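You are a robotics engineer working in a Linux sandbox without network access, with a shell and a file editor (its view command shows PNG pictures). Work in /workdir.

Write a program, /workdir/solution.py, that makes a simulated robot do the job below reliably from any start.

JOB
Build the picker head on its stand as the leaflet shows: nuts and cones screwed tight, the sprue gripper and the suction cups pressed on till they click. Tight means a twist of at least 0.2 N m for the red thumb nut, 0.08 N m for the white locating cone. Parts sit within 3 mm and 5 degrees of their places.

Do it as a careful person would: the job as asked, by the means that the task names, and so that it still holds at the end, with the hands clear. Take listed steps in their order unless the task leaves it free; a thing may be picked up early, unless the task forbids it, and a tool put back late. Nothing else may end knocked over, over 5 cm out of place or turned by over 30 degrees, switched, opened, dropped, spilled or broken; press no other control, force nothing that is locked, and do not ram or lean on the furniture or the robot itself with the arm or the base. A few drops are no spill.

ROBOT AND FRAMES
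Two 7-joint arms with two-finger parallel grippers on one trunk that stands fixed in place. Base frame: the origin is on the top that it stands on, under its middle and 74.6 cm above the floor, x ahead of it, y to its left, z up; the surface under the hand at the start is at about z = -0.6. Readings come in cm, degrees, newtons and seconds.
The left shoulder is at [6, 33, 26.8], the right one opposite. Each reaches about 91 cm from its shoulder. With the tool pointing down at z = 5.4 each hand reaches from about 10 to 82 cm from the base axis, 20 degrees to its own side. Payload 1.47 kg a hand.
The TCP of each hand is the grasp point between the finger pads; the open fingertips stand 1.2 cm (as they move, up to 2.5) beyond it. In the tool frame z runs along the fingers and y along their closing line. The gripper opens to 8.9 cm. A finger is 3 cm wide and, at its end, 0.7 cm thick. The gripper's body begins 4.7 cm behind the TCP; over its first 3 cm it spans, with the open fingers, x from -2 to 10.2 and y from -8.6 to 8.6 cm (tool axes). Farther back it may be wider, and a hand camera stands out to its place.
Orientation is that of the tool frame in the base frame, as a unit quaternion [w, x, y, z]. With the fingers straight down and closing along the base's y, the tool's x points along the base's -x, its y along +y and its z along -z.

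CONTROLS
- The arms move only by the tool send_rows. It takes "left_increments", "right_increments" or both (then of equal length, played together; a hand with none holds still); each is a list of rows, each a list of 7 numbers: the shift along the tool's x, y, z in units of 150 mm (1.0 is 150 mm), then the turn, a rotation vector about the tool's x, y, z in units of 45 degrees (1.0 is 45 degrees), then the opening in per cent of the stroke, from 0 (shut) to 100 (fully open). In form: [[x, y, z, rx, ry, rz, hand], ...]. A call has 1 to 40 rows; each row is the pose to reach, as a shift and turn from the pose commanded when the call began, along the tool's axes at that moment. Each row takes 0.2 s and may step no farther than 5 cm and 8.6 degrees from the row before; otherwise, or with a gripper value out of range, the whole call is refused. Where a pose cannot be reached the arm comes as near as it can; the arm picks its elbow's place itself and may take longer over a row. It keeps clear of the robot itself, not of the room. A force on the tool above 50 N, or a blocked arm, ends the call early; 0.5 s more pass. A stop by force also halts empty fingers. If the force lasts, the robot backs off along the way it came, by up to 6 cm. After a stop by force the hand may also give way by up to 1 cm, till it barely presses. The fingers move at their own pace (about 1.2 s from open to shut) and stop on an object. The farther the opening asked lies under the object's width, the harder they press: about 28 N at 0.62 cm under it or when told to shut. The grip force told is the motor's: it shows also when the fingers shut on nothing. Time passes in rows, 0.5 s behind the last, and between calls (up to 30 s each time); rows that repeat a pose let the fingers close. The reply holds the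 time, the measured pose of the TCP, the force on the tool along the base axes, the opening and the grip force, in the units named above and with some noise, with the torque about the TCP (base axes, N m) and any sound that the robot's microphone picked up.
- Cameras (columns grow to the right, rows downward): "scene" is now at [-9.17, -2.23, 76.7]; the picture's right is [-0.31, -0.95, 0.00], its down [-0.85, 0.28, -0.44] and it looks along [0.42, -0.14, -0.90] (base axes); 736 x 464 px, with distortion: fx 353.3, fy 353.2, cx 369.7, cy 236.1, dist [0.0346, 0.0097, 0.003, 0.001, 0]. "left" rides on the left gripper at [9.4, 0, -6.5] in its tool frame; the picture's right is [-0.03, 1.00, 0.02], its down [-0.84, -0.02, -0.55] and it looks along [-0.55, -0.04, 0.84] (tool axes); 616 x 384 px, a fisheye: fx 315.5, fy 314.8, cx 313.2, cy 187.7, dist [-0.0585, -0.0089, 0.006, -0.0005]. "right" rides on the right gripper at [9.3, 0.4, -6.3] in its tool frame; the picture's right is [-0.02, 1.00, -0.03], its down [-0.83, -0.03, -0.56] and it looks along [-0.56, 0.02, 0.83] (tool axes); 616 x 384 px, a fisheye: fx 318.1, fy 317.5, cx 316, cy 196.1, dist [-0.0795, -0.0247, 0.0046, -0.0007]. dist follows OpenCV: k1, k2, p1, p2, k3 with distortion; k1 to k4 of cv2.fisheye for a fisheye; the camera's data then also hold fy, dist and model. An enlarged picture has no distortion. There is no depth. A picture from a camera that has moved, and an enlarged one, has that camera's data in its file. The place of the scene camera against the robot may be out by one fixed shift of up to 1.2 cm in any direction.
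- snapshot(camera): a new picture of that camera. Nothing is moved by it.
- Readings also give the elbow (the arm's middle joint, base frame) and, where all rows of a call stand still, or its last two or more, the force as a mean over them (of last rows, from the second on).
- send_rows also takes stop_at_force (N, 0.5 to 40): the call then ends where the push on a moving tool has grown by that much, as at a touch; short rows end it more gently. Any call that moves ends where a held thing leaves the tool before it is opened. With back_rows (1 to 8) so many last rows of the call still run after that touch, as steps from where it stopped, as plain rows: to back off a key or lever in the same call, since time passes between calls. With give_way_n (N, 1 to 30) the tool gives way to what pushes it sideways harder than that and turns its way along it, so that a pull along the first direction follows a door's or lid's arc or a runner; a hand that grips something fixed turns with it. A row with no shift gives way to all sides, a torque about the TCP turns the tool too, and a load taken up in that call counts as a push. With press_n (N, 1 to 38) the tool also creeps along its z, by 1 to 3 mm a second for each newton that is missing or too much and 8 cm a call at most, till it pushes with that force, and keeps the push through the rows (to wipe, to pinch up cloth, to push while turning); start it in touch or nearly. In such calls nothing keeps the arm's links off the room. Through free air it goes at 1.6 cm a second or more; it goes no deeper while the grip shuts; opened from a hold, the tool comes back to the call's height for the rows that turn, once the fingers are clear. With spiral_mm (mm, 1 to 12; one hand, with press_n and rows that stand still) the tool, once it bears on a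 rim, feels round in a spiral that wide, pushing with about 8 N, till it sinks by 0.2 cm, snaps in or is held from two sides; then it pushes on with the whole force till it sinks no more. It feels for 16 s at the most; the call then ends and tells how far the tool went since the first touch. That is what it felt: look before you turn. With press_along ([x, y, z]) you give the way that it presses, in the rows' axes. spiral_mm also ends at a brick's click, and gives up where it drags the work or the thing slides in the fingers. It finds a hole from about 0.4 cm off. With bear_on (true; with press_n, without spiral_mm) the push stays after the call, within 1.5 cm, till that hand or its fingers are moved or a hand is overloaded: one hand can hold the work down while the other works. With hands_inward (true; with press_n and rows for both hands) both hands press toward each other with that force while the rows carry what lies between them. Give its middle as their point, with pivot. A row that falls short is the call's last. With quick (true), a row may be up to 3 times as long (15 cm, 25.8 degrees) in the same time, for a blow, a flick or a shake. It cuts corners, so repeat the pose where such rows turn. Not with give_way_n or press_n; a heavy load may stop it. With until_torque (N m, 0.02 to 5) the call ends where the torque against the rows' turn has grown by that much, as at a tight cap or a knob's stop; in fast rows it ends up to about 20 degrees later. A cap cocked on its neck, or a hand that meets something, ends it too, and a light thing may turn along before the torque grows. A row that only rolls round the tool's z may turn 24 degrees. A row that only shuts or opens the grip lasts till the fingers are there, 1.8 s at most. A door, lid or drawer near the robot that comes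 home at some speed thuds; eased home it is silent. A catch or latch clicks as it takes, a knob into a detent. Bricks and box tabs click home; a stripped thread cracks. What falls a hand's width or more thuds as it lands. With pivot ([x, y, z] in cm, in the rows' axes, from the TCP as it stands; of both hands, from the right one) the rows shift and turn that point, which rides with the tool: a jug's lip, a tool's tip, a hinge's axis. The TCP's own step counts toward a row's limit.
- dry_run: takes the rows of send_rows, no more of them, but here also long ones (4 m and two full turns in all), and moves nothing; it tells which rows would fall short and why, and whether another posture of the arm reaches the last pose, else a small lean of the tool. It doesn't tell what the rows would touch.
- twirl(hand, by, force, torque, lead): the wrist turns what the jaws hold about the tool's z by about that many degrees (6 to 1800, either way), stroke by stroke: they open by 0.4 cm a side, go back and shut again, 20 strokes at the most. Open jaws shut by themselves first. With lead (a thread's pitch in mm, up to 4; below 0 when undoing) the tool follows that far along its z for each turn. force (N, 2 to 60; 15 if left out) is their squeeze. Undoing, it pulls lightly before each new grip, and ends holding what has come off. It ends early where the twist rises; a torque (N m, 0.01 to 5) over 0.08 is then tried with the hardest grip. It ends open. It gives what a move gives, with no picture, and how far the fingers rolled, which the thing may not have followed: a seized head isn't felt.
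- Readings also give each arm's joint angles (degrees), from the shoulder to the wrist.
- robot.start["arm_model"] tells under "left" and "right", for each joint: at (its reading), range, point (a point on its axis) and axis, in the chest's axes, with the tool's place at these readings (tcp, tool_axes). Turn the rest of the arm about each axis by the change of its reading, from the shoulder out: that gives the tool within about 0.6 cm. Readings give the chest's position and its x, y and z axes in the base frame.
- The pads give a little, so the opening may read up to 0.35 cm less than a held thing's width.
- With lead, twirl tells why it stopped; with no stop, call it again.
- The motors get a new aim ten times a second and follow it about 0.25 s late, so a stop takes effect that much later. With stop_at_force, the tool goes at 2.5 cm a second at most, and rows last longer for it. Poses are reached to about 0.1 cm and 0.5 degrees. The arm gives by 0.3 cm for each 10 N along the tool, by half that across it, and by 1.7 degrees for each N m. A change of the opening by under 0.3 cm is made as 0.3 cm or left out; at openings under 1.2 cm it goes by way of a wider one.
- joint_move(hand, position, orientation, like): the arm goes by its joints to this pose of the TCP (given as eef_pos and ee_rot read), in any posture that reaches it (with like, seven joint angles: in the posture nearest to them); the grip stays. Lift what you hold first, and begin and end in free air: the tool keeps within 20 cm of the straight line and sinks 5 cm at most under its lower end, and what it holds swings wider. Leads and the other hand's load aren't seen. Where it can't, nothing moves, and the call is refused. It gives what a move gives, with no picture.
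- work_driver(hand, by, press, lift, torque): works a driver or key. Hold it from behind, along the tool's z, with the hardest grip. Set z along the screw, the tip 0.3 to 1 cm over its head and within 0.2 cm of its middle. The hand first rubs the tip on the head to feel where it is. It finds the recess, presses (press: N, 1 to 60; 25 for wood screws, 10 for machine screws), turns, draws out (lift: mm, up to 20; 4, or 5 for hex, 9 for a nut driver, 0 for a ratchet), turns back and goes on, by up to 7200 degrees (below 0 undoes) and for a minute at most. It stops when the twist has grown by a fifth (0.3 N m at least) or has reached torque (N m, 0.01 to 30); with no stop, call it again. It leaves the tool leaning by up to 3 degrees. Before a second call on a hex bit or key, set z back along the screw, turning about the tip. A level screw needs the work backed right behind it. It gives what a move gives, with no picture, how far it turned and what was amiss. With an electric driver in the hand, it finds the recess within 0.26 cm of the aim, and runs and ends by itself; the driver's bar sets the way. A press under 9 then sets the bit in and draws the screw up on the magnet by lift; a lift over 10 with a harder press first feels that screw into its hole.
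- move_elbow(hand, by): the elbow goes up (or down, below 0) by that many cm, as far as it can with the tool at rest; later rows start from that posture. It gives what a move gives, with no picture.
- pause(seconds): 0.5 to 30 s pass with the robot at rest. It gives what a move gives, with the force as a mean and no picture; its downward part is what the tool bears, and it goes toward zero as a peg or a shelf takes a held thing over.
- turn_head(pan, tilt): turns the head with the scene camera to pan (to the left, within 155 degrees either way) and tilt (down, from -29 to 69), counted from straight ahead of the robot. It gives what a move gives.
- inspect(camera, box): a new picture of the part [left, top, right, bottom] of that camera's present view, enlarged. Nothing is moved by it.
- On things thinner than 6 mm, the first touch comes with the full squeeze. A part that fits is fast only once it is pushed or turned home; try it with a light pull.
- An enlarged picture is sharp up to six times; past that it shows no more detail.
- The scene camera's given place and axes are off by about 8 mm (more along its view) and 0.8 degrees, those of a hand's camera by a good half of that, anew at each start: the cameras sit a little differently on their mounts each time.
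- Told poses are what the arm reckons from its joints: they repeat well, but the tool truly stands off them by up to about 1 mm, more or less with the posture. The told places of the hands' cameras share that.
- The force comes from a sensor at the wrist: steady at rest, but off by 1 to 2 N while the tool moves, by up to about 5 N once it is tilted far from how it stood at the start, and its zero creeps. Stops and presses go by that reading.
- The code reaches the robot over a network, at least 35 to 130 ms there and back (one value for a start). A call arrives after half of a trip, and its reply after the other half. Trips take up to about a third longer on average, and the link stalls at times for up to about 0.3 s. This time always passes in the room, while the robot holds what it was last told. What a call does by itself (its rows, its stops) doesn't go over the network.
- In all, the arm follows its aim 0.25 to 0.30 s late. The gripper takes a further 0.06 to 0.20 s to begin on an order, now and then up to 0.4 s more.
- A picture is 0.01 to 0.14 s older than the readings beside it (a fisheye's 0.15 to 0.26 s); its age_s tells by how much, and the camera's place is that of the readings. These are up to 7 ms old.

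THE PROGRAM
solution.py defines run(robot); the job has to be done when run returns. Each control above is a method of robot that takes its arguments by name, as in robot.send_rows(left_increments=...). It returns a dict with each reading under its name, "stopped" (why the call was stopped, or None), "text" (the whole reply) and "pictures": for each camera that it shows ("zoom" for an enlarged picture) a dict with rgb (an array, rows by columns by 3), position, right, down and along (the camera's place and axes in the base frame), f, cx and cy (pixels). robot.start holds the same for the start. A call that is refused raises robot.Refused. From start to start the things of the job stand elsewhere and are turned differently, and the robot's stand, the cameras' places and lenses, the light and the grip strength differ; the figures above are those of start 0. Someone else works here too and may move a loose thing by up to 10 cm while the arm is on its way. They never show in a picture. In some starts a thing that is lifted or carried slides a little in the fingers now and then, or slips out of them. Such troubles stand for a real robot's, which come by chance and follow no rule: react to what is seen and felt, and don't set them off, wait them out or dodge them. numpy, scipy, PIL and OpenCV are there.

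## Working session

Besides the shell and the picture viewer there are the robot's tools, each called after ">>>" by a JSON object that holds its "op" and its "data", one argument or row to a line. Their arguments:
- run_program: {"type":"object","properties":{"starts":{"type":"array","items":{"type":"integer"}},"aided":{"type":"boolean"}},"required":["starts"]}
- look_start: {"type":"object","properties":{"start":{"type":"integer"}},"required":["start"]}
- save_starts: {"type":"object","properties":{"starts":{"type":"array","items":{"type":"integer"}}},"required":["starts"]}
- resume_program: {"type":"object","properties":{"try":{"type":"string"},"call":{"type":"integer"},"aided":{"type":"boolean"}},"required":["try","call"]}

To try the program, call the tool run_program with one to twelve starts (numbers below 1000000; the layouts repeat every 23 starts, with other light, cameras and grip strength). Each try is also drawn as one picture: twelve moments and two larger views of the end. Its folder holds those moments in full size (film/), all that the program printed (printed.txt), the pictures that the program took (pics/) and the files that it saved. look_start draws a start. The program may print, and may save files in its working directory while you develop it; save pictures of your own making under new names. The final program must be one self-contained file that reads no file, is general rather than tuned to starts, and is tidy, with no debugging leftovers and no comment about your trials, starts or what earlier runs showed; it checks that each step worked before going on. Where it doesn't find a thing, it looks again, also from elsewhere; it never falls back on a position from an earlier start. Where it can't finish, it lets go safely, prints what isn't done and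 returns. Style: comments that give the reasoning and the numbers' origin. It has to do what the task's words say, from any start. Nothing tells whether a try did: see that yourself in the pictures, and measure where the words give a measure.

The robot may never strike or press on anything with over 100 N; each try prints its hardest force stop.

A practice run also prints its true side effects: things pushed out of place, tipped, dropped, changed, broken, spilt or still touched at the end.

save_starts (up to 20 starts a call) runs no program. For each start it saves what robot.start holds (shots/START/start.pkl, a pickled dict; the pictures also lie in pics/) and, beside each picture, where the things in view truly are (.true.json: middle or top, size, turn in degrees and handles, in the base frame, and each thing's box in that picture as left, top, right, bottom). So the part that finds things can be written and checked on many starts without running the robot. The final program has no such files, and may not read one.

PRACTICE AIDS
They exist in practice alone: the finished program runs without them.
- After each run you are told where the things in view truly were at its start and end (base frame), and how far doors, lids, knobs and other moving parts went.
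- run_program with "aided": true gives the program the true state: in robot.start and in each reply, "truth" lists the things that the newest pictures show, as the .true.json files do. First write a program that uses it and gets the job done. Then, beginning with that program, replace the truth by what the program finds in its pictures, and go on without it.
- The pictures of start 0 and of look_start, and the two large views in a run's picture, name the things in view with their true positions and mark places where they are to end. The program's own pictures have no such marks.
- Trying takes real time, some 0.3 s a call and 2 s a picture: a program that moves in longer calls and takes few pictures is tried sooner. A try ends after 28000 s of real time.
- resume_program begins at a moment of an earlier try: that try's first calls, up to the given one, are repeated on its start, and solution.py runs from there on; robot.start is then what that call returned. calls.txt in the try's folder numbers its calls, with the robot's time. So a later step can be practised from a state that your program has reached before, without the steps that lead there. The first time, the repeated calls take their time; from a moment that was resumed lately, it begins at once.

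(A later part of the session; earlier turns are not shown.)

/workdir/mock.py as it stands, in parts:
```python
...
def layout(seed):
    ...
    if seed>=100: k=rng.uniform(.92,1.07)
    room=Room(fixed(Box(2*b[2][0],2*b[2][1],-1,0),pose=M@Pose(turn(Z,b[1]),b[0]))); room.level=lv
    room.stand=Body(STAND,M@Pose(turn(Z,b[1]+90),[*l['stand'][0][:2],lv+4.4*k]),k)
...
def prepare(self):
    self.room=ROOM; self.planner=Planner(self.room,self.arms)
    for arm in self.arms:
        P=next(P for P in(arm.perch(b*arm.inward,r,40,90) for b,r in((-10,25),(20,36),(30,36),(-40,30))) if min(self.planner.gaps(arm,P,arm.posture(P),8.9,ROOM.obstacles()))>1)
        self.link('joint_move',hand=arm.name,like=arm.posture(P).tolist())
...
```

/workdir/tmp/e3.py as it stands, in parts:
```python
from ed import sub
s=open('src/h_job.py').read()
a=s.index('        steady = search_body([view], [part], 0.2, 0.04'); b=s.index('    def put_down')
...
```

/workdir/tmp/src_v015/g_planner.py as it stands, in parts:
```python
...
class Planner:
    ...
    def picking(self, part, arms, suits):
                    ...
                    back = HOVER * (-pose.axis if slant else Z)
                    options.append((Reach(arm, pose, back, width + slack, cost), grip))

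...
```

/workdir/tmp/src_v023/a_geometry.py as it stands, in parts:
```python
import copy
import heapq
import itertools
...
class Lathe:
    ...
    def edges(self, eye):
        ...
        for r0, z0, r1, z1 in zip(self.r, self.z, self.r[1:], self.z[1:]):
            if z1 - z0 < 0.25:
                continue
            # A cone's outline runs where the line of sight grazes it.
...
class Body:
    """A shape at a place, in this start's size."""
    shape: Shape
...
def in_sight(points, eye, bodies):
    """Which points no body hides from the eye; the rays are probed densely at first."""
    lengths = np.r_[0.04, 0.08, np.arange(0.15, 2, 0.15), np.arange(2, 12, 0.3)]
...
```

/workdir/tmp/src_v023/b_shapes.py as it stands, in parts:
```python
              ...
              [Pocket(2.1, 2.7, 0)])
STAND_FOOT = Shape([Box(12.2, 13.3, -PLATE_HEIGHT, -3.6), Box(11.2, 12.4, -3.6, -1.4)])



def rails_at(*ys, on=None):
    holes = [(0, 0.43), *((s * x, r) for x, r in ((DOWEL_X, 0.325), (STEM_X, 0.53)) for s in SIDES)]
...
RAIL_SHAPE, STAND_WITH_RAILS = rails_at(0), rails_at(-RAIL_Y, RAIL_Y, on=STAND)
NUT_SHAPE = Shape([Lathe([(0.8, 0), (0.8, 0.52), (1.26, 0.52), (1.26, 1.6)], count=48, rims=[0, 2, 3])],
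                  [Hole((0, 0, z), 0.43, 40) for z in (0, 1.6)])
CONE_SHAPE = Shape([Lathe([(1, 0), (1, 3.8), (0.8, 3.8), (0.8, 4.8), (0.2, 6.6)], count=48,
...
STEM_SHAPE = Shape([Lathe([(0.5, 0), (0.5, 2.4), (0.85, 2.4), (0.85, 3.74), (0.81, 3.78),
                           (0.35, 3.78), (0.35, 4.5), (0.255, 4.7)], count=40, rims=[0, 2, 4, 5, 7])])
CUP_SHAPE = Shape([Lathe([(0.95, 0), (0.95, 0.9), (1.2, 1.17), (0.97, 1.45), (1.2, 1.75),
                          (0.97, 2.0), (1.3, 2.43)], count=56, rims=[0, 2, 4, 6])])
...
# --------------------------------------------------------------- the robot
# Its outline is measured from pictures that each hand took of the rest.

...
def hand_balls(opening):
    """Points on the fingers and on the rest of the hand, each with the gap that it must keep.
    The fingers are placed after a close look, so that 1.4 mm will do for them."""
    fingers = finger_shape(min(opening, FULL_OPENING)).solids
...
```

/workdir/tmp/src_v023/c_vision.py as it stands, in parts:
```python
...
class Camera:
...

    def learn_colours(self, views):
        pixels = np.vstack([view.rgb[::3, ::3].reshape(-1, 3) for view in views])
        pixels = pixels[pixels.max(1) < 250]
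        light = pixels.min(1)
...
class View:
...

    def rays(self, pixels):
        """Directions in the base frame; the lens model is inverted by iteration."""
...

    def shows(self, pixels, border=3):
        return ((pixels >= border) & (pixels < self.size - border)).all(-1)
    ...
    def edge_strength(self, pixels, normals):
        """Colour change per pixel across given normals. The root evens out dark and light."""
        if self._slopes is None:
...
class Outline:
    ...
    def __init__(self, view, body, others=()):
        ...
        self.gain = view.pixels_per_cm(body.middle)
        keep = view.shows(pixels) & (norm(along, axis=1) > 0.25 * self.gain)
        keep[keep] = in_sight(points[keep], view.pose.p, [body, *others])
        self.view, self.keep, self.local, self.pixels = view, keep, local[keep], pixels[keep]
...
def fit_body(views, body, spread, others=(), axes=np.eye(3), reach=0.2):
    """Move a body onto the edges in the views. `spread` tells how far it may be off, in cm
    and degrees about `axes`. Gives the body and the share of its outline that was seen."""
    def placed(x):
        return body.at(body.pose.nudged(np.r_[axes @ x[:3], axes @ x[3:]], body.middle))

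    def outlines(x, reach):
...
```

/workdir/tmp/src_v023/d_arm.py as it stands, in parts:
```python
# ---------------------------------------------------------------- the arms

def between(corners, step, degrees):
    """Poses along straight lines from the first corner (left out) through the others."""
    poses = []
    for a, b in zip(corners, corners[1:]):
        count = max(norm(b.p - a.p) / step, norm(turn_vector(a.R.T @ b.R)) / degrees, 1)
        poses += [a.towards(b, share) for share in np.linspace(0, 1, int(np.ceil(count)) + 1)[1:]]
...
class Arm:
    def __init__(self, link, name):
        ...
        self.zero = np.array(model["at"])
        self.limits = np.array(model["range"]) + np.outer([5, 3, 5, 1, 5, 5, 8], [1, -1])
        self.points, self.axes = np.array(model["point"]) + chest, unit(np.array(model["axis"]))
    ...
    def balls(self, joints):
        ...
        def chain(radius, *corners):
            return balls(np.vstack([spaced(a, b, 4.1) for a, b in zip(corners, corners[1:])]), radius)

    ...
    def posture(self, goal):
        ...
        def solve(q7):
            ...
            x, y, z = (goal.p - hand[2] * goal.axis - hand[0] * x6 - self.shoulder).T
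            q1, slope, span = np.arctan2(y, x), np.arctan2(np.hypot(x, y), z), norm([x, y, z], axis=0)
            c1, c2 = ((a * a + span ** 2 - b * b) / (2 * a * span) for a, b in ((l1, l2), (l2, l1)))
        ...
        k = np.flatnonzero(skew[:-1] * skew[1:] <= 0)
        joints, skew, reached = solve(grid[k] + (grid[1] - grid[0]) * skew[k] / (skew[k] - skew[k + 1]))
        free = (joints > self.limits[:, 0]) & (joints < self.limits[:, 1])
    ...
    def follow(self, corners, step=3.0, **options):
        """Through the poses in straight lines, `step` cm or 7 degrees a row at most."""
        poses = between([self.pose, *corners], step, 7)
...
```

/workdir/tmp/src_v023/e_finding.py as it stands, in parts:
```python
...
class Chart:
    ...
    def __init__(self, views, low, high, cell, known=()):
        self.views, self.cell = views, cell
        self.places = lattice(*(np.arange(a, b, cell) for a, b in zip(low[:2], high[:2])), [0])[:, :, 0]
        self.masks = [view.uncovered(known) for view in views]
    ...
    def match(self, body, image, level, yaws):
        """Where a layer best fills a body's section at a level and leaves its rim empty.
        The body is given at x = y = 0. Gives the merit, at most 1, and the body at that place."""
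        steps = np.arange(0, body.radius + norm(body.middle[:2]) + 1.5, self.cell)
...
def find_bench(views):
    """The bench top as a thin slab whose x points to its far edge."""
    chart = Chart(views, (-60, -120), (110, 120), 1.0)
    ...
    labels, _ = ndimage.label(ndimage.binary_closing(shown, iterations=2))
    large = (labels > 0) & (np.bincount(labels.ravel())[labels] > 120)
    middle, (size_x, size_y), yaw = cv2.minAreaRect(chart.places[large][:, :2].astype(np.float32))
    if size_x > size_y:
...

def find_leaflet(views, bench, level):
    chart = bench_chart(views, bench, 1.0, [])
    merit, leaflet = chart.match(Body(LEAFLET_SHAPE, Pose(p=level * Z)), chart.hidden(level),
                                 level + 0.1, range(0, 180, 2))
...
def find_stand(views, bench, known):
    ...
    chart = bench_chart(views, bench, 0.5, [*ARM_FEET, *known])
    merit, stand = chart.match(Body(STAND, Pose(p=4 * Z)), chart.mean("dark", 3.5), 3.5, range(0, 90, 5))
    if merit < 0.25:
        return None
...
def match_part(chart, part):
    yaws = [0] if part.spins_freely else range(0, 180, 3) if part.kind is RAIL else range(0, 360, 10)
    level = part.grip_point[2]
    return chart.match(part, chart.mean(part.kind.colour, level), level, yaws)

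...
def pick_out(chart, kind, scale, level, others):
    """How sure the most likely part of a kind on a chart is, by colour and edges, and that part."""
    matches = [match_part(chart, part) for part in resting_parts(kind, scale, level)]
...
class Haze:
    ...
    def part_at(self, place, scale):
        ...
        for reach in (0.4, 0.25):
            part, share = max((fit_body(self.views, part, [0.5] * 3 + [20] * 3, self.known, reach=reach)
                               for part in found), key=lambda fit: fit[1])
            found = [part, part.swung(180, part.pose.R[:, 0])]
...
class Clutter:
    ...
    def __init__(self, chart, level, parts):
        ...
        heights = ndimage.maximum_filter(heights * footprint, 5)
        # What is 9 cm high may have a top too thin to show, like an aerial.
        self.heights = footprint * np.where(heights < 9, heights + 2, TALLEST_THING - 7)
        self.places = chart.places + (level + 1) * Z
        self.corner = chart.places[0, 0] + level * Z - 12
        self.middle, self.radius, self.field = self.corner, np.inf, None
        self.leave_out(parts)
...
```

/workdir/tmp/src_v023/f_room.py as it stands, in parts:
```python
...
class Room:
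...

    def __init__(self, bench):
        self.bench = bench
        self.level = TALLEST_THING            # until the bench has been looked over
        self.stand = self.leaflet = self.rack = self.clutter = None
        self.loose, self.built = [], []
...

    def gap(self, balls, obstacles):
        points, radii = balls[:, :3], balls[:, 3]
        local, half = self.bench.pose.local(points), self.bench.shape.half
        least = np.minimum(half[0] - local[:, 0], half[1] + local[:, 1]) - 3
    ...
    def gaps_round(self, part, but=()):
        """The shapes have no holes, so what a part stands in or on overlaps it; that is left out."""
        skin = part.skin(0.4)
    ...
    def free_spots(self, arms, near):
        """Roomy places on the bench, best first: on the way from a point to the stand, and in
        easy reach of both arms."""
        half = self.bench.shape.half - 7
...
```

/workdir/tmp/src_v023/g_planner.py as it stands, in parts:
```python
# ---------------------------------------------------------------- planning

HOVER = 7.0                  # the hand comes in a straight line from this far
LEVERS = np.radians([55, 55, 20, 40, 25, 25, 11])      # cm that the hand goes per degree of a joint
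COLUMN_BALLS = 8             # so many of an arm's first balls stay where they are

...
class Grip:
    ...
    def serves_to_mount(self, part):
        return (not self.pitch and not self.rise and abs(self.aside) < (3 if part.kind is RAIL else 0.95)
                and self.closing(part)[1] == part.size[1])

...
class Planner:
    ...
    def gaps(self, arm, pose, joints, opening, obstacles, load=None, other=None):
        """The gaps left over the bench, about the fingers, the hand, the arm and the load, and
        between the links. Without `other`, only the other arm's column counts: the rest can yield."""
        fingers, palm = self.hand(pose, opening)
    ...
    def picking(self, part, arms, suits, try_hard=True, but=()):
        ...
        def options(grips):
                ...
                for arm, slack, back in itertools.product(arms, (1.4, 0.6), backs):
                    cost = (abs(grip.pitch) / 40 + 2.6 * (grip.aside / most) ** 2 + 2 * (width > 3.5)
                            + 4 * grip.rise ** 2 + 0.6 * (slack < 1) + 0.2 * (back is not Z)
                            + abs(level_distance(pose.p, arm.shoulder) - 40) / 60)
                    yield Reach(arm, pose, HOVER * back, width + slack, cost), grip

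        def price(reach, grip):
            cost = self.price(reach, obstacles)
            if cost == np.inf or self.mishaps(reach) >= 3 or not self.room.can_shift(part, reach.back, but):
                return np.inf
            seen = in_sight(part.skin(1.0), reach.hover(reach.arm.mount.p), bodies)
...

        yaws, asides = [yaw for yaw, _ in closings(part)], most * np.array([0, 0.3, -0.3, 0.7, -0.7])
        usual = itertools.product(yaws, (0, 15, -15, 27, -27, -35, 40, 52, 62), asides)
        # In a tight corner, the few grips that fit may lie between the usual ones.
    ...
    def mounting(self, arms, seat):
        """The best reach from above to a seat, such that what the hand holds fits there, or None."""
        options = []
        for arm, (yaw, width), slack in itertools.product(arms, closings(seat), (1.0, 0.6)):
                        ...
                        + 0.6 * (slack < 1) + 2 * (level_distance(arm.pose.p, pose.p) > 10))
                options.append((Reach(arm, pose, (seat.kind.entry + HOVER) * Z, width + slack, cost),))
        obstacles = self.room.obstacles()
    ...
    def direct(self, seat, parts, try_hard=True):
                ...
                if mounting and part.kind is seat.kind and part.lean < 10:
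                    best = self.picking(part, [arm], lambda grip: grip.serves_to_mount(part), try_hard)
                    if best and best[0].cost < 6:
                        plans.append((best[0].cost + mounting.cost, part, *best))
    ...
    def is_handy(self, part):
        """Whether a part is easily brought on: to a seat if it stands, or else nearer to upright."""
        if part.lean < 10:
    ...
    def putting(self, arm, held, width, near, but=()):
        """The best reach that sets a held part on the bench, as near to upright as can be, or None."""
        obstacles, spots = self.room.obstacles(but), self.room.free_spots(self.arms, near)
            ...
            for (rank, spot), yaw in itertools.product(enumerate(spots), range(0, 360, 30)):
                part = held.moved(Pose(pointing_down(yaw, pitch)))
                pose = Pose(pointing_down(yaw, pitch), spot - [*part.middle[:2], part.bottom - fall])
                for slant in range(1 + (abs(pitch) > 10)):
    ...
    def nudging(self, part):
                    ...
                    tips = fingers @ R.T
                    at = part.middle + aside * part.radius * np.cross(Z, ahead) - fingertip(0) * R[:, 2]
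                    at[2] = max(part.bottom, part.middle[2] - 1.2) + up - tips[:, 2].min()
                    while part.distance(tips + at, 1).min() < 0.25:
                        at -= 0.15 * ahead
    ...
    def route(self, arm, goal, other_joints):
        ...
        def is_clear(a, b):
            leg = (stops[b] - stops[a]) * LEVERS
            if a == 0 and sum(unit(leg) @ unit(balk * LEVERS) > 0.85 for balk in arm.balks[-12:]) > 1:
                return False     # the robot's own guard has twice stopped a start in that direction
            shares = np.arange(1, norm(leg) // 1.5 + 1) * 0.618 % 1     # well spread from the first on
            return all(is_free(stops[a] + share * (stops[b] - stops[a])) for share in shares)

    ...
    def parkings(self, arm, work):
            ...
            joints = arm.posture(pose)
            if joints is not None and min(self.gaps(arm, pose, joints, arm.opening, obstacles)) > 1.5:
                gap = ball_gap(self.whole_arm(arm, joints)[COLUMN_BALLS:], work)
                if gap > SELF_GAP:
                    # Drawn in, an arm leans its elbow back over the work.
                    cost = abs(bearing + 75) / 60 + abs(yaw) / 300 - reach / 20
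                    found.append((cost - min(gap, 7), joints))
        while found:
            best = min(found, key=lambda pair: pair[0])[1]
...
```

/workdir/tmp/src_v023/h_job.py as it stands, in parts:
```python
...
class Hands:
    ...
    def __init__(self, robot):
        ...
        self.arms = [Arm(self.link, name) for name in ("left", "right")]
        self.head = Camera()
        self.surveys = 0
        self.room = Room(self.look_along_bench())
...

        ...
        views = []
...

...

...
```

```bash
cd /workdir && cp -r src tmp/src_pre_tidy && PYTHONPATH=. python3 - <<'E'
from ed import sub
# ---- a
sub('a','import copy\n','''"""Builds the picker head on its stand in the leaflet's order: the rails, the thumb nuts, the
locating cones, the sprue gripper, the cup stems and the suction cups.

The head camera finds the bench. The hand cameras then map it from above: the stand, the parts
and whatever the arms must keep clear of. There is no depth, so each thing is a known shape whose
edges are fitted to those in the pictures. The stand also serves to calibrate the hand cameras.

Each part is located from close by, stood upright if it lies, measured in the fingers, lowered
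onto its seat with a force stop, twirled tight or pressed home, and then looked at. A step that
goes wrong raises Trouble, and the work goes on from what is seen then.

Lengths are in cm, angles in degrees and forces in N. Places are in the base frame unless
another is named.
"""

import copy
''')
sub('a','''            if z1 - z0 < 0.25:
                continue''','''            if z1 - z0 < 0.25:           # too short to show as an edge of its own
                continue''')
sub('a','''"""A shape at a place, in this start's size."""''','''"""A shape at a place, enlarged by a factor."""''')
sub('a','''    """Which points no body hides from the eye; the rays are probed densely at first."""''','''    """Which points no body hides from the eye. The rays are probed densely at first, where they
    graze a point's own body, and for 12 cm in all: by then they are above any part."""''')
# ---- b
sub('b',''', Box(11.2, 12.4, -3.6, -1.4)])



''',''', Box(11.2, 12.4, -3.6, -1.4)])


''')
sub('b','''NUT_SHAPE = Shape([Lathe([(0.8, 0), (0.8, 0.52), (1.26, 0.52), (1.26, 1.6)], count=48, rims=[0, 2, 3])],
                  [Hole((0, 0, z), 0.43, 40) for z in (0, 1.6)])''','''NUT_SHAPE = Shape([Lathe([(0.8, 0), (0.8, 0.52), (1.26, 0.52), (1.26, 1.6)], count=48,
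                         rims=[0, 2, 3])], [Hole((0, 0, z), 0.43, 40) for z in (0, 1.6)])''')
sub('b','''                           (0.35, 3.78), (0.35, 4.5), (0.255, 4.7)], count=40, rims=[0, 2, 4, 5, 7])])''','''                           (0.35, 3.78), (0.35, 4.5), (0.255, 4.7)], count=40,
                          rims=[0, 2, 4, 5, 7])])''')
sub('b','''# Its outline is measured from pictures that each hand took of the rest.''','''# Sizes that the robot's description leaves out are measured from pictures.''')
sub('b','''    """Points on the fingers and on the rest of the hand, each with the gap that it must keep.
    The fingers are placed after a close look, so that 1.4 mm will do for them."""''','''    """Points on the fingers and on the rest of the hand, each with the gap that it must keep.
    The fingers are placed after a close look, to about 1 mm, so that 1.4 mm will do for them."""''')
# ---- c
s=open('src/c_vision.py').read(); a=s.index('    def rays(self, pixels):'); b=s.index('    def shows(self')
open('tmp/rays.txt','w').write(s[a:b]); open('src/c_vision.py','w').write(s[:a]+s[b:])
sub('c','''    def learn_colours(self, views):
        pixels''','''    def learn_colours(self, views):
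        """The walls and the arms make up the lightest eighth of what is not burnt out."""
        pixels''')
sub('c','''        """Colour change per pixel across given normals. The root evens out dark and light."""''','''        """Colour change per pixel across given normals, where 1 is three times the picture's
        grain. The root evens out dark and light."""''')
sub('c','''        keep = view.shows(pixels) & (norm(along, axis=1) > 0.25 * self.gain)
''','''        # An edge that is seen within 15 degrees of end-on has no clear direction.
        keep = view.shows(pixels) & (norm(along, axis=1) > 0.25 * self.gain)
''')
sub('c','''    and degrees about `axes`. Gives the body and the share of its outline that was seen."""''','''    and degrees about `axes`. Gives the body and the share of its outline that was seen.

    Some edges always lack contrast, so a right fit shows 0.6 to 0.9. Chance edges give a wrong
    one up to about 0.35. The bounds that the callers set lie between the two."""''')
# ---- d
sub('d','''# ---------------------------------------------------------------- the arms

def between''','''# ---------------------------------------------------------------- the arms

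TOUCH = 4                    # a force stop: twice what the wrist's reading is off while it moves
LIGHT_TOUCH = 3              # enough at a creep, where the reading is steadier


def between''')
sub('d','''        self.limits = np.array(model["range"])''','''        # Some degrees of each range are kept for the straight moves that follow a posture.
        self.limits = np.array(model["range"])''')
sub('d','''            return balls(np.vstack([spaced(a, b, 4.1) for a, b in zip(corners, corners[1:])]), radius)''','''            lines = [spaced(a, b, 4.1) for a, b in zip(corners, corners[1:])]
            return balls(np.vstack(lines), radius)''')
sub('d','''            q1, slope, span = np.arctan2(y, x), np.arctan2(np.hypot(x, y), z), norm([x, y, z], axis=0)''','''            q1, slope = np.arctan2(y, x), np.arctan2(np.hypot(x, y), z)
            span = norm([x, y, z], axis=0)''')
sub('d','''        joints, skew, reached = solve(grid[k] + (grid[1] - grid[0]) * skew[k] / (skew[k] - skew[k + 1]))''','''        roots = grid[k] + (grid[1] - grid[0]) * skew[k] / (skew[k] - skew[k + 1])
        joints, skew, reached = solve(roots)''')
sub('d','''        """Through the poses in straight lines, `step` cm or 7 degrees a row at most."""''','''        """Through the poses in straight lines, `step` cm or 7 degrees a row at most. A row takes
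        0.2 s and a stop comes 0.3 s late, so the tool runs on by one and a half steps."""''')
# ---- e
sub('e','''        self.places = lattice(*(np.arange(a, b, cell) for a, b in zip(low[:2], high[:2])), [0])[:, :, 0]''','''        xs, ys = (np.arange(a, b, cell) for a, b in zip(low[:2], high[:2]))
        self.places = lattice(xs, ys, [0])[:, :, 0]''')
sub('e','''        The body is given at x = y = 0. Gives the merit, at most 1, and the body at that place."""''','''        The body is given at x = y = 0. Gives the merit and the body at that place. The merit is
        1 at best; glare, shadow or a close neighbour may take more than half of that."""''')
sub('e','''    large = (labels > 0) & (np.bincount(labels.ravel())[labels] > 120)
''','''    large = (labels > 0) & (np.bincount(labels.ravel())[labels] > 120)     # a hand's size or more
''')
sub('e','''def find_leaflet(views, bench, level):
''','''def find_leaflet(views, bench, level):
    """The largest thing that hides the bench. Its print is ignored: only its outline counts."""
''')
sub('e','''    merit, stand = chart.match(Body(STAND, Pose(p=4 * Z)), chart.mean("dark", 3.5), 3.5, range(0, 90, 5))''','''    merit, stand = chart.match(Body(STAND, Pose(p=4 * Z)), chart.mean("dark", 3.5), 3.5,
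                               range(0, 90, 5))''')
sub('e','''    yaws = [0] if part.spins_freely else range(0, 180, 3) if part.kind is RAIL else range(0, 360, 10)
    level = part.grip_point[2]
    return chart.match(part, chart.mean(part.kind.colour, level), level, yaws)''','''    """From one yaw to the next, a part's end moves by about 5 mm."""
    yaws = range(0, 180, 3) if part.kind is RAIL else range(0, 360, 10)
    level = part.grip_point[2]
    return chart.match(part, chart.mean(part.kind.colour, level), level,
                       [0] if part.spins_freely else yaws)''')
sub('e','''    """How sure the most likely part of a kind on a chart is, by colour and edges, and that part."""''','''    """How sure the most likely part of a kind on a chart is, and that part. Its colour gives up
    to 0.5 and its edges up to 1, so a part in plain view comes to more than 1."""''')
sub('e','''            part, share = max((fit_body(self.views, part, [0.5] * 3 + [20] * 3, self.known, reach=reach)
                               for part in found), key=lambda fit: fit[1])''','''            fits = [fit_body(self.views, part, [0.5] * 3 + [20] * 3, self.known, reach=reach)
                    for part in found]
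            part, share = max(fits, key=lambda fit: fit[1])''')
sub('e','''        self.corner = chart.places[0, 0] + level * Z - 12
''','''        self.corner = chart.places[0, 0] + level * Z - 12      # a rim for the arms' largest balls
''')
# ---- f
sub('f','''    def gap(self, balls, obstacles):
''','''    def gap(self, balls, obstacles):
        """The least gap to the obstacles and to the walls, whose places are known to 3 cm."""
''')
sub('f','''        """The shapes have no holes, so what a part stands in or on overlaps it; that is left out."""''','''        """The shapes have no holes, so what a part stands in overlaps it; that is left out."""''')
sub('f','''        easy reach of both arms."""''','''        easy reach of both arms, which is 27 to 59 cm. The rails will reach 11 cm from the stand's
        middle, and near the bench's edge a part might roll off."""''')
# ---- g
sub('g','''# ---------------------------------------------------------------- planning

''','''# ---------------------------------------------------------------- planning
# Costs only rank the choices. 1 is a small drawback, such as a gap of 4 mm or
# a pitch of 40 degrees; from about 5 on, an extra regrip is the safer way.

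''')
sub('g','''        return (not self.pitch and not self.rise and abs(self.aside) < (3 if part.kind is RAIL else 0.95)
                and''','''        most_aside = 3 if part.kind is RAIL else 0.95
        return (not self.pitch and not self.rise and abs(self.aside) < most_aside
                and''')
sub('g','''        between the links. Without `other`, only the other arm's column counts: the rest can yield."""''','''        between the links. Without `other`, only the other arm's column counts: the rest yields."""''')
sub('g','''                    cost = (abs(grip.pitch) / 40 + 2.6 * (grip.aside / most) ** 2 + 2 * (width > 3.5)
                            + 4 * grip.rise ** 2 + 0.6 * (slack < 1) + 0.2 * (back is not Z)
                            + abs''','''                    cost = (abs(grip.pitch) / 40 + 2.6 * (grip.aside / most) ** 2
                            + 2 * (width > 3.5)          # held by its ends, a part swings
                            + 4 * grip.rise ** 2 + 0.6 * (slack < 1) + 0.2 * (back is not Z)
                            + abs''')
sub('g','''            if cost == np.inf or self.mishaps(reach) >= 3 or not self.room.can_shift(part, reach.back, but):
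''','''            if (cost == np.inf or self.mishaps(reach) >= 3
                    or not self.room.can_shift(part, reach.back, but)):
''')
sub('g','''        yaws, asides = [yaw for yaw, _ in closings(part)], most * np.array([0, 0.3, -0.3, 0.7, -0.7])
''','''        yaws = [yaw for yaw, _ in closings(part)]
        asides = most * np.array([0, 0.3, -0.3, 0.7, -0.7])
''')
sub('g','''        """The best reach from above to a seat, such that what the hand holds fits there, or None."""
        options = []''','''        """The best reach from above to a seat, such that what the hand holds fits, or None."""
        options, back = [], (seat.kind.entry + HOVER) * Z''')
sub('g','''Reach(arm, pose, (seat.kind.entry + HOVER) * Z, width + slack, cost)''','''Reach(arm, pose, back, width + slack, cost)''')
sub('g','''                    best = self.picking(part, [arm], lambda grip: grip.serves_to_mount(part), try_hard)''','''                    best = self.picking(part, [arm], lambda grip: grip.serves_to_mount(part),
                                        try_hard)''')
sub('g','''        """Whether a part is easily brought on: to a seat if it stands, or else nearer to upright."""''','''        """Whether a part is easily brought on: to a seat if it stands, or else toward upright."""''')
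sub('g','''        """The best reach that sets a held part on the bench, as near to upright as can be, or None."""''','''        """The best reach that sets a held part on the bench, as upright as can be, or None."""''')
sub('g','''                    at = part.middle + aside * part.radius * np.cross(Z, ahead) - fingertip(0) * R[:, 2]
''','''                    at = part.middle + aside * part.radius * np.cross(Z, ahead)
                    at -= fingertip(0) * R[:, 2]
''')
sub('g','''            if a == 0 and sum(unit(leg) @ unit(balk * LEVERS) > 0.85 for balk in arm.balks[-12:]) > 1:
                return False     # the robot's own guard has twice stopped a start in that direction
            shares = np.arange(1, norm(leg) // 1.5 + 1) * 0.618 % 1     # well spread from the first on
''','''            balked = sum(unit(leg) @ unit(balk * LEVERS) > 0.85 for balk in arm.balks[-12:])
            if a == 0 and balked > 1:
                return False     # the robot's own guard has twice stopped a swing in that direction
            # A probe for each 1.5 cm; the golden ratio spreads them well from the first on.
            shares = np.arange(1, norm(leg) // 1.5 + 1) * 0.618 % 1
''')
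sub('g','''            if joints is not None and min(self.gaps(arm, pose, joints, arm.opening, obstacles)) > 1.5:
                gap = ball_gap(self.whole_arm(arm, joints)[COLUMN_BALLS:], work)
                if gap > SELF_GAP:
                    # Drawn in, an arm leans its elbow back over the work.
                    cost = abs(bearing + 75) / 60 + abs(yaw) / 300 - reach / 20
                    found.append((cost - min(gap, 7), joints))
''','''            if joints is None or min(self.gaps(arm, pose, joints, arm.opening, obstacles)) <= 1.5:
                continue
            gap = ball_gap(self.whole_arm(arm, joints)[COLUMN_BALLS:], work)
            if gap > SELF_GAP:
                # Drawn in, an arm leans its elbow back over the work.
                cost = abs(bearing + 75) / 60 + abs(yaw) / 300 - reach / 20
                found.append((cost - min(gap, 7), joints))
''')
# ---- h
s=open('src/h_job.py').read()
s=s.replace('stop_at_force=4','stop_at_force=TOUCH').replace('stop_at_force=3','stop_at_force=LIGHT_TOUCH'); open('src/h_job.py','w').write(s)
sub('h','''                    eye = arm.perch(arm.inward * (bearing + shift), reach - nearer, 46, arm.inward * yaw)
''','''                    eye = arm.perch(arm.inward * (bearing + shift), reach - nearer, 46,
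                                    arm.inward * yaw)
''')
sub('h','''        best = self.planner.cheapest(
            [(Reach(arm, Pose(pointing_down(yaw), over), HOVER * Z, opening, norm(arm.pose.p - over) / 30),)
             for arm in self.arms for yaw in heading(self.room.stand.pose.R[:, 1]) + np.arange(0, 360, 30)],
            lambda reach: self.planner.price(reach, obstacles))
''','''        poses = [Pose(pointing_down(heading(self.room.stand.pose.R[:, 1]) + yaw), over)
                 for yaw in range(0, 360, 30)]
        options = [(Reach(arm, pose, HOVER * Z, opening, norm(arm.pose.p - over) / 30),)
                   for arm in self.arms for pose in poses]
        best = self.planner.cheapest(options, lambda reach: self.planner.price(reach, obstacles))
''')
sub('h','''            if (change > 2 or angle_between(seen.pose.axis, part.pose.axis) > 25
                    or width != grip.closing(part)[1]
                    or (change > 0.12 and self.planner.price(exact, room.obstacles([seen])) == np.inf)):
''','''            # A change within the fingers' margin needs no new check of the room round them.
            has_room = change <= 0.12 or self.planner.price(exact, room.obstacles([seen])) < np.inf
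            if (change > 2 or angle_between(seen.pose.axis, part.pose.axis) > 25
                    or width != grip.closing(part)[1] or not has_room):
''')
sub('h','''        target = self.seat_as_seen(self.view(arm.picture(room.stand.middle, 10), arm.camera), seat, [held])
''','''        view = self.view(arm.picture(room.stand.middle, 10), arm.camera)
        target = self.seat_as_seen(view, seat, [held])
''')
sub('h','''        if not kind.is_round:
            R = turn(Z, wrap(2 * (heading(target.pose.R[:, 0]) - heading(R @ held.pose.R[:, 0]))) / 2) @ R
''','''        if not kind.is_round:    # it fits both ways round, so the nearer is taken
            skew = heading(target.pose.R[:, 0]) - heading(R @ held.pose.R[:, 0])
            R = turn(Z, wrap(2 * skew) / 2) @ R
''')
sub('h','''        # From one picture, higher looks much like farther; so it is sought off its axis only last.
''','''        # In one picture, higher looks much like farther; so it is sought off its axis only last.
''')
E
./build.sh;  awk 'length>100 {print FILENAME":"FNR": "$0}' src/*.py; (python3 mock.py 0 > tmp/m0.txt 2>&1 & python3 mock.py 4 > tmp/m4.txt 2>&1; wait; cat tmp/m0.txt tmp/m4.txt; for k in 0 4; do diff <(sed -E 's/ ?cpu[0-9]+//' tmp/mock/$k/log.txt) <(sed -E 's/ ?cpu[0-9]+//' tmp/base$k.log) | wc -l; done)
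```

```text
2579 solution.py
src/g_planner.py:318:                 pose = Pose(pointing_down(yaw, pitch), spot - [*part.middle[:2], part.bottom - fall])
src/h_job.py:218:         touched = arm.slide(reach.pose.shifted(-2.4 * Z), 0.15, stop_at_force=LIGHT_TOUCH)["stopped"]
src/h_job.py:400:         seen, share = fit_body([view], stand, [0.12, 0.12, 0.08, 0.05, 0.05, 0.2], [*built, *others])
src/h_job.py:457:         return float(slipped_at[1]) > 0.8 * torque if slipped_at else "rose to the torque" in stopped
0 built 15 145s 686 8 0 
4 built 15 145s 683 7 0 
0
0
```

```bash
cd /workdir && PYTHONPATH=. python3 - <<'E'
from ed import sub
sub('g','''                part = held.moved(Pose(pointing_down(yaw, pitch)))
                pose = Pose(pointing_down(yaw, pitch), spot - [*part.middle[:2], part.bottom - fall])''','''                tool = Pose(pointing_down(yaw, pitch))
                part = held.moved(tool)
                pose = tool.shifted(spot - [*part.middle[:2], part.bottom - fall])''')
sub('h','''        touched = arm.slide(reach.pose.shifted(-2.4 * Z), 0.15, stop_at_force=LIGHT_TOUCH)["stopped"]
''','''        reply = arm.slide(reach.pose.shifted(-2.4 * Z), 0.15, stop_at_force=LIGHT_TOUCH)
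''')
sub('h','return top if touched else None','return top if reply["stopped"] else None')
sub('h','''        seen, share = fit_body([view], stand, [0.12, 0.12, 0.08, 0.05, 0.05, 0.2], [*built, *others])
        return seat.moved(seen.pose @ stand.pose.inverse()) if share > 0.3 else seat''','''        others, spread = [*built, *others], [0.12, 0.12, 0.08, 0.05, 0.05, 0.2]
        guesses = stand, search_body([view], [stand], 0.6, 0.1, others)
        seen, share = max((fit_body([view], guess, spread, others) for guess in guesses),
                          key=lambda fit: fit[1])
        return seat.moved(seen.pose @ stand.pose.inverse()) if share > 0.45 else seat''')
sub('h','''        slipped_at = re.search(r"about ([\\d.]+) N m", stopped)
        return float(slipped_at[1]) > 0.8 * torque if slipped_at else "rose to the torque" in stopped''','''        # Where the pads slip first, 0.8 of the twist asked is still well over the job's.
        if slipped_at := re.search(r"about ([\\d.]+) N m", stopped):
            return float(slipped_at[1]) > 0.8 * torque
        return "rose to the torque" in stopped''')
sub('h','''FULL_OPENING, obstacles)) >= AMPLE:''','''FULL_OPENING, obstacles)) > 0.9 * AMPLE:''')
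sub('h','''for camera in cameras) < 2:''','''for camera in cameras) < 3:''')
sub('e','''        # What is 9 cm high may have a top too thin to show, like an aerial.
        self.heights = footprint * np.where(heights < 9, heights + 2, TALLEST_THING - 7)
''','''        # What is 9 cm high may have a top too thin to show, like an aerial; but not within 18 cm
        # of an arm's column, where the shoulder sweeps over it.
        is_low = heights < 9
        for foot in ARM_FEET:
            is_low |= level_distance(chart.places, foot.pose.p) < 18
        self.heights = footprint * np.where(is_low, heights + 2, TALLEST_THING - 7)
''')
sub('e','''    """The bench top as a thin slab whose x points to its far edge."""''','''    """The bench top as a thin slab whose x points to its far edge, or None."""''')
sub('e','''# a hand's size or more
''','''# a hand's size or more
    if not large.any():
        return None
''')
sub('f','''    def __init__(self, bench):
        self.bench = bench
        self.level = TALLEST_THING            # until the bench has been looked over
        self.stand = self.leaflet''','''    def __init__(self):
        self.level = TALLEST_THING            # until the bench has been looked over
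        self.bench = self.stand = self.leaflet''')
sub('h','''        self.head = Camera()
        self.surveys = 0
        self.room = Room(self.look_along_bench())
''','''        self.surveys = 0
        self.room = Room()
''')
sub('h','''        views = []
        for pan in (-55, 55, 0):
            self.link("turn_head", pan=pan, tilt=60)
            self.link("pause", seconds=0.5)
            picture = self.link("snapshot", camera="scene")["pictures"]["scene"]
            views.append(self.view(picture, self.head))
        self.head.learn_colours(views)
        return find_bench(views)
''','''        for tilt in (60, 45, 69):
            head, views = Camera(), []
            for pan in (-55, 55, 0):
                self.link("turn_head", pan=pan, tilt=tilt)
                self.link("pause", seconds=0.5)
                picture = self.link("snapshot", camera="scene")["pictures"]["scene"]
                views.append(self.view(picture, head))
            head.learn_colours(views)
            if bench := find_bench(views):
                return bench
        raise Trouble("the bench is nowhere to be seen")
''')
sub('h','''        for arm in self.arms:
            arm.slide(arm.pose.shifted((TALLEST_THING''','''        room.bench = self.look_along_bench()
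        for arm in self.arms:
            arm.slide(arm.pose.shifted((TALLEST_THING''')
sub('h','''            if arm.pose.p[2] < 25:
                self.go_to_any(arm, [arm.pose.shifted(up * Z) for up in (12, 6)])
''','''        head = balls([self.room.stand.middle], 12)
        for arm in self.arms * 2:        # twice, as one arm may have to wait for the other
            for parking in self.planner.parkings(arm, head):
                if self.take_route(arm, parking):
                    break
''')
sub('h','''    except Trouble as trouble:
        names = [kind.name''','''    except Exception as trouble:         # whatever the cause, the hands must still let go
        names = [kind.name''')
sub('h','''    job.persist(job.withdraw)''','''    if job.room.stand:                   # without it, the hands have not gone down at all
        job.persist(job.withdraw)''')
sub('mock.py','''room=Room(fixed(Box(2*b[2][0],2*b[2][1],-1,0),pose=M@Pose(turn(Z,b[1]),b[0]))); room.level=lv''','''room=Room(); room.bench=fixed(Box(2*b[2][0],2*b[2][1],-1,0),pose=M@Pose(turn(Z,b[1]),b[0])); room.level=lv''')
E
cat main.py; ./build.sh;  awk 'length>100 {print FILENAME":"FNR": "$0}' src/*.py; sed -i 's/g.min()>=AMPLE/g.min()>1.8/' tmp/w6.py; (python3 mock.py 0 > tmp/m0.txt 2>&1 & python3 tmp/w6.py $(ls runs | grep -E '^0(17|19|23)_') 2>&1 | cut -c1-200 ; wait; cat tmp/m0.txt; tail -22 tmp/mock/0/log.txt | cut -c1-150)
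```

```text
trace(Hands,'look_along_bench','survey','approach','go_to_any',nargs=1)
trace(Job,'calibrate','feel_plate','update_map','locate','pick','measure_load','put_down','move_aside','clear_the_stand','insert','screw_tight','press_home','inspect_seat','make_ready','recover','seek_near','nudge')
trace(Planner,'direct','moving','nudging',enter=False)
trace(Planner,'route',enter=False,nargs=1)
trace(None,'find_stand','find_leaflet','find_bench','adjust_cameras',enter=False,nargs=0)
_fit=fit_body; FITS=open('fits.pkl','wb')
def fit_body(views,body,*a,**k):
    r=_fit(views,body,*a,**k); who=sys._getframe(1).f_code.co_name
    if len(views)==1: v=views[0]; pickle.dump(dict(n=NCALL[0],who=who,kind=getattr(body,'kind',None) and body.kind.name,R=r[0].pose.R,p=r[0].pose.p,k=r[0].scale,share=r[1],cam=(v.camera.fix.R,v.camera.fix.p,v.camera.white,v.camera.bench),stand=JOB.room.stand and (JOB.room.stand.pose.R,JOB.room.stand.pose.p),level=JOB.room.level),FITS); FITS.flush()
    if len(views)==1: say('~',who,fmt(r[0]),'moved',fmt(r[0].middle-body.middle),fmt(turn_vector(r[0].pose.R@body.pose.R.T)),'share',fmt(r[1]))
    return r
_map=Room.map_parts
def _m(self,*a): r=_map(self,*a); say('MAP',fmt(self.loose),'rack',fmt(self.rack),'level',fmt(self.level),'unsure',fmt(r)); return r
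Room.map_parts=_m
_fill=Job.fill
def _f(self,seat,*a):
    say('=== FILL',len(self.room.built),fmt(seat),'call',NCALL[0]); dump_state(self,f'{OUT}/f{len(self.room.built)}.gz'); return _fill(self,seat,*a)
Job.fill=_f
class Enough(BaseException): pass
_recover=Job.recover; TROUBLES=[]; MAXT=16
def _r(self,t):
    TROUBLES.append(t)
    if len(TROUBLES)>MAXT: raise Enough
    return _recover(self,t)
Job.recover=_r
_init=Job.__init__
def _i(self,robot): globals()['JOB']=self; _init(self,robot)
Job.__init__=_i
_run=run
def run(robot):
    record('start',{},robot.start)
    try: _run(robot)
    except Enough: print('too many troubles')
    except Exception: say(traceback.format_exc()); print('EXC',traceback.format_exc()[-700:])
2597 solution.py
017_start0 body@[28.03 -18.32 4.00]y88.0k1.000
017_start1 body@[28.53 -13.95 4.00]y94.0k1.000
017_start3 body@[26.39 -18.68 4.00]y88.0k1.000
017_start5 body@[27.10 -18.00 4.00]y91.0k1.000
017_start6 body@[22.64 -7.57 4.00]y97.0k1.000
017_start7 body@[28.53 -25.80 4.00]y94.0k1.000
017_start8 body@[23.61 -20.87 4.00]y85.0k1.000
017_start9 body@[24.13 -20.97 4.00]y88.0k1.000
019_start10 body@[23.09 -10.86 4.00]y97.0k1.000
019_start11 body@[27.63 -18.08 4.00]y94.0k1.000
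019_start2 body@[25.66 14.71 4.00]y47.0k1.000
019_start26 body@[26.49 -19.12 4.00]y88.0k1.000
019_start30 body@[27.66 -25.15 4.00]y94.0k1.000
019_start4 body@[19.94 -16.24 4.00]y84.0k1.000
019_start48 body@[26.22 14.40 4.00]y44.0k1.000
019_start52 body@[22.77 -7.35 4.00]y94.0k1.000
023_start23 body@[27.91 -18.89 4.00]y88.0k1.000
023_start25 body@[26.32 14.44 4.00]y45.0k1.000
023_start27 body@[20.08 -16.38 4.00]y85.0k1.000
023_start28 body@[26.90 -18.00 4.00]y91.0k1.000
023_start31 body@[23.79 -21.22 4.00]y85.0k1.000
023_start32 body@[23.97 -20.56 4.00]y88.0k1.000
023_start34 body@[27.40 -18.14 4.00]y94.0k1.000
023_start7 body@[28.25 -25.80 4.00]y97.0k1.000
0 built 15 144s 688 8 0 
 . 676 rows L 11 {'stop_at_force': 4} [23.43 -10.55 12.85] F [0, 0, 0] w 0.0 20 ['heard: snap']
 . 677 rows L 6 {'stop_at_force': 4} [23.43 -10.55 11.75] F [0, 0, 0] w 0.0 20 ['heard: snap']
 . 678 rows L 1 [23.43 -10.55 11.60] F [0, 0, 0] w 0.0 20 ['heard: snap']
 . 679 rows L 3 [23.43 -10.55 11.75] F [0, 0, 0] w 0.0 20 ['heard: snap']
 . 680 rows L 3 [23.43 -10.55 13.67] F [0, 0, 0] w 0.0 20 ['heard: snap']
 . 681 rows L 3 [23.43 -10.55 18.16] F [0, 0, 0] w 0.0 20 ['heard: snap']
< press_home  = True
> approach L[23.43 -10.55 10.26]y120p0o3.6c0.4
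 < route L = ()
 . 682 rows L 1 [23.43 -10.55 18.16] F [0, 0, 0] w 3.6147727272727272 20 ['']
 . 683 dry_run L 3 ['']
> inspect_seat L cup@[23.43 -10.55 8.47]/0
 . 684 rows L 1 [23.43 -10.55 18.16] F [0, 0, 0] w 6.0 20 ['']
< inspect_seat  = (cup@[23.43 -10.55 8.47]/0 0.00)
< route L = ([-75 -14 -0 103 0 91 0])
. 685 joint_move L [45.20 8.13 23.69] F [0, 0, 0] w 6.0 20 [32 -1 0 117 -0 64 6] ['']
. 686 joint_move L [51.04 35.68 29.26] F [0, 0, 0] w 6.0 20 [-3 -5 0 112 -0 73 4] ['']
. 687 joint_move L [39.30 60.16 34.74] F [0, 0, 0] w 6.0 20 [-39 -9 0 108 -0 82 2] ['']
. 688 joint_move L [16.36 71.65 40.00] F [0, 0, 0] w 6.0 20 [-75 -14 -0 103 0 91 0] ['']
< route R = ()
< route L = ()
< route R = ()
```

```bash
cd /workdir; rm -rf tmp/src_v024; cp -r src tmp/src_v024; ./build.sh harness.py main.py
```

```text
2710 solution.py
```

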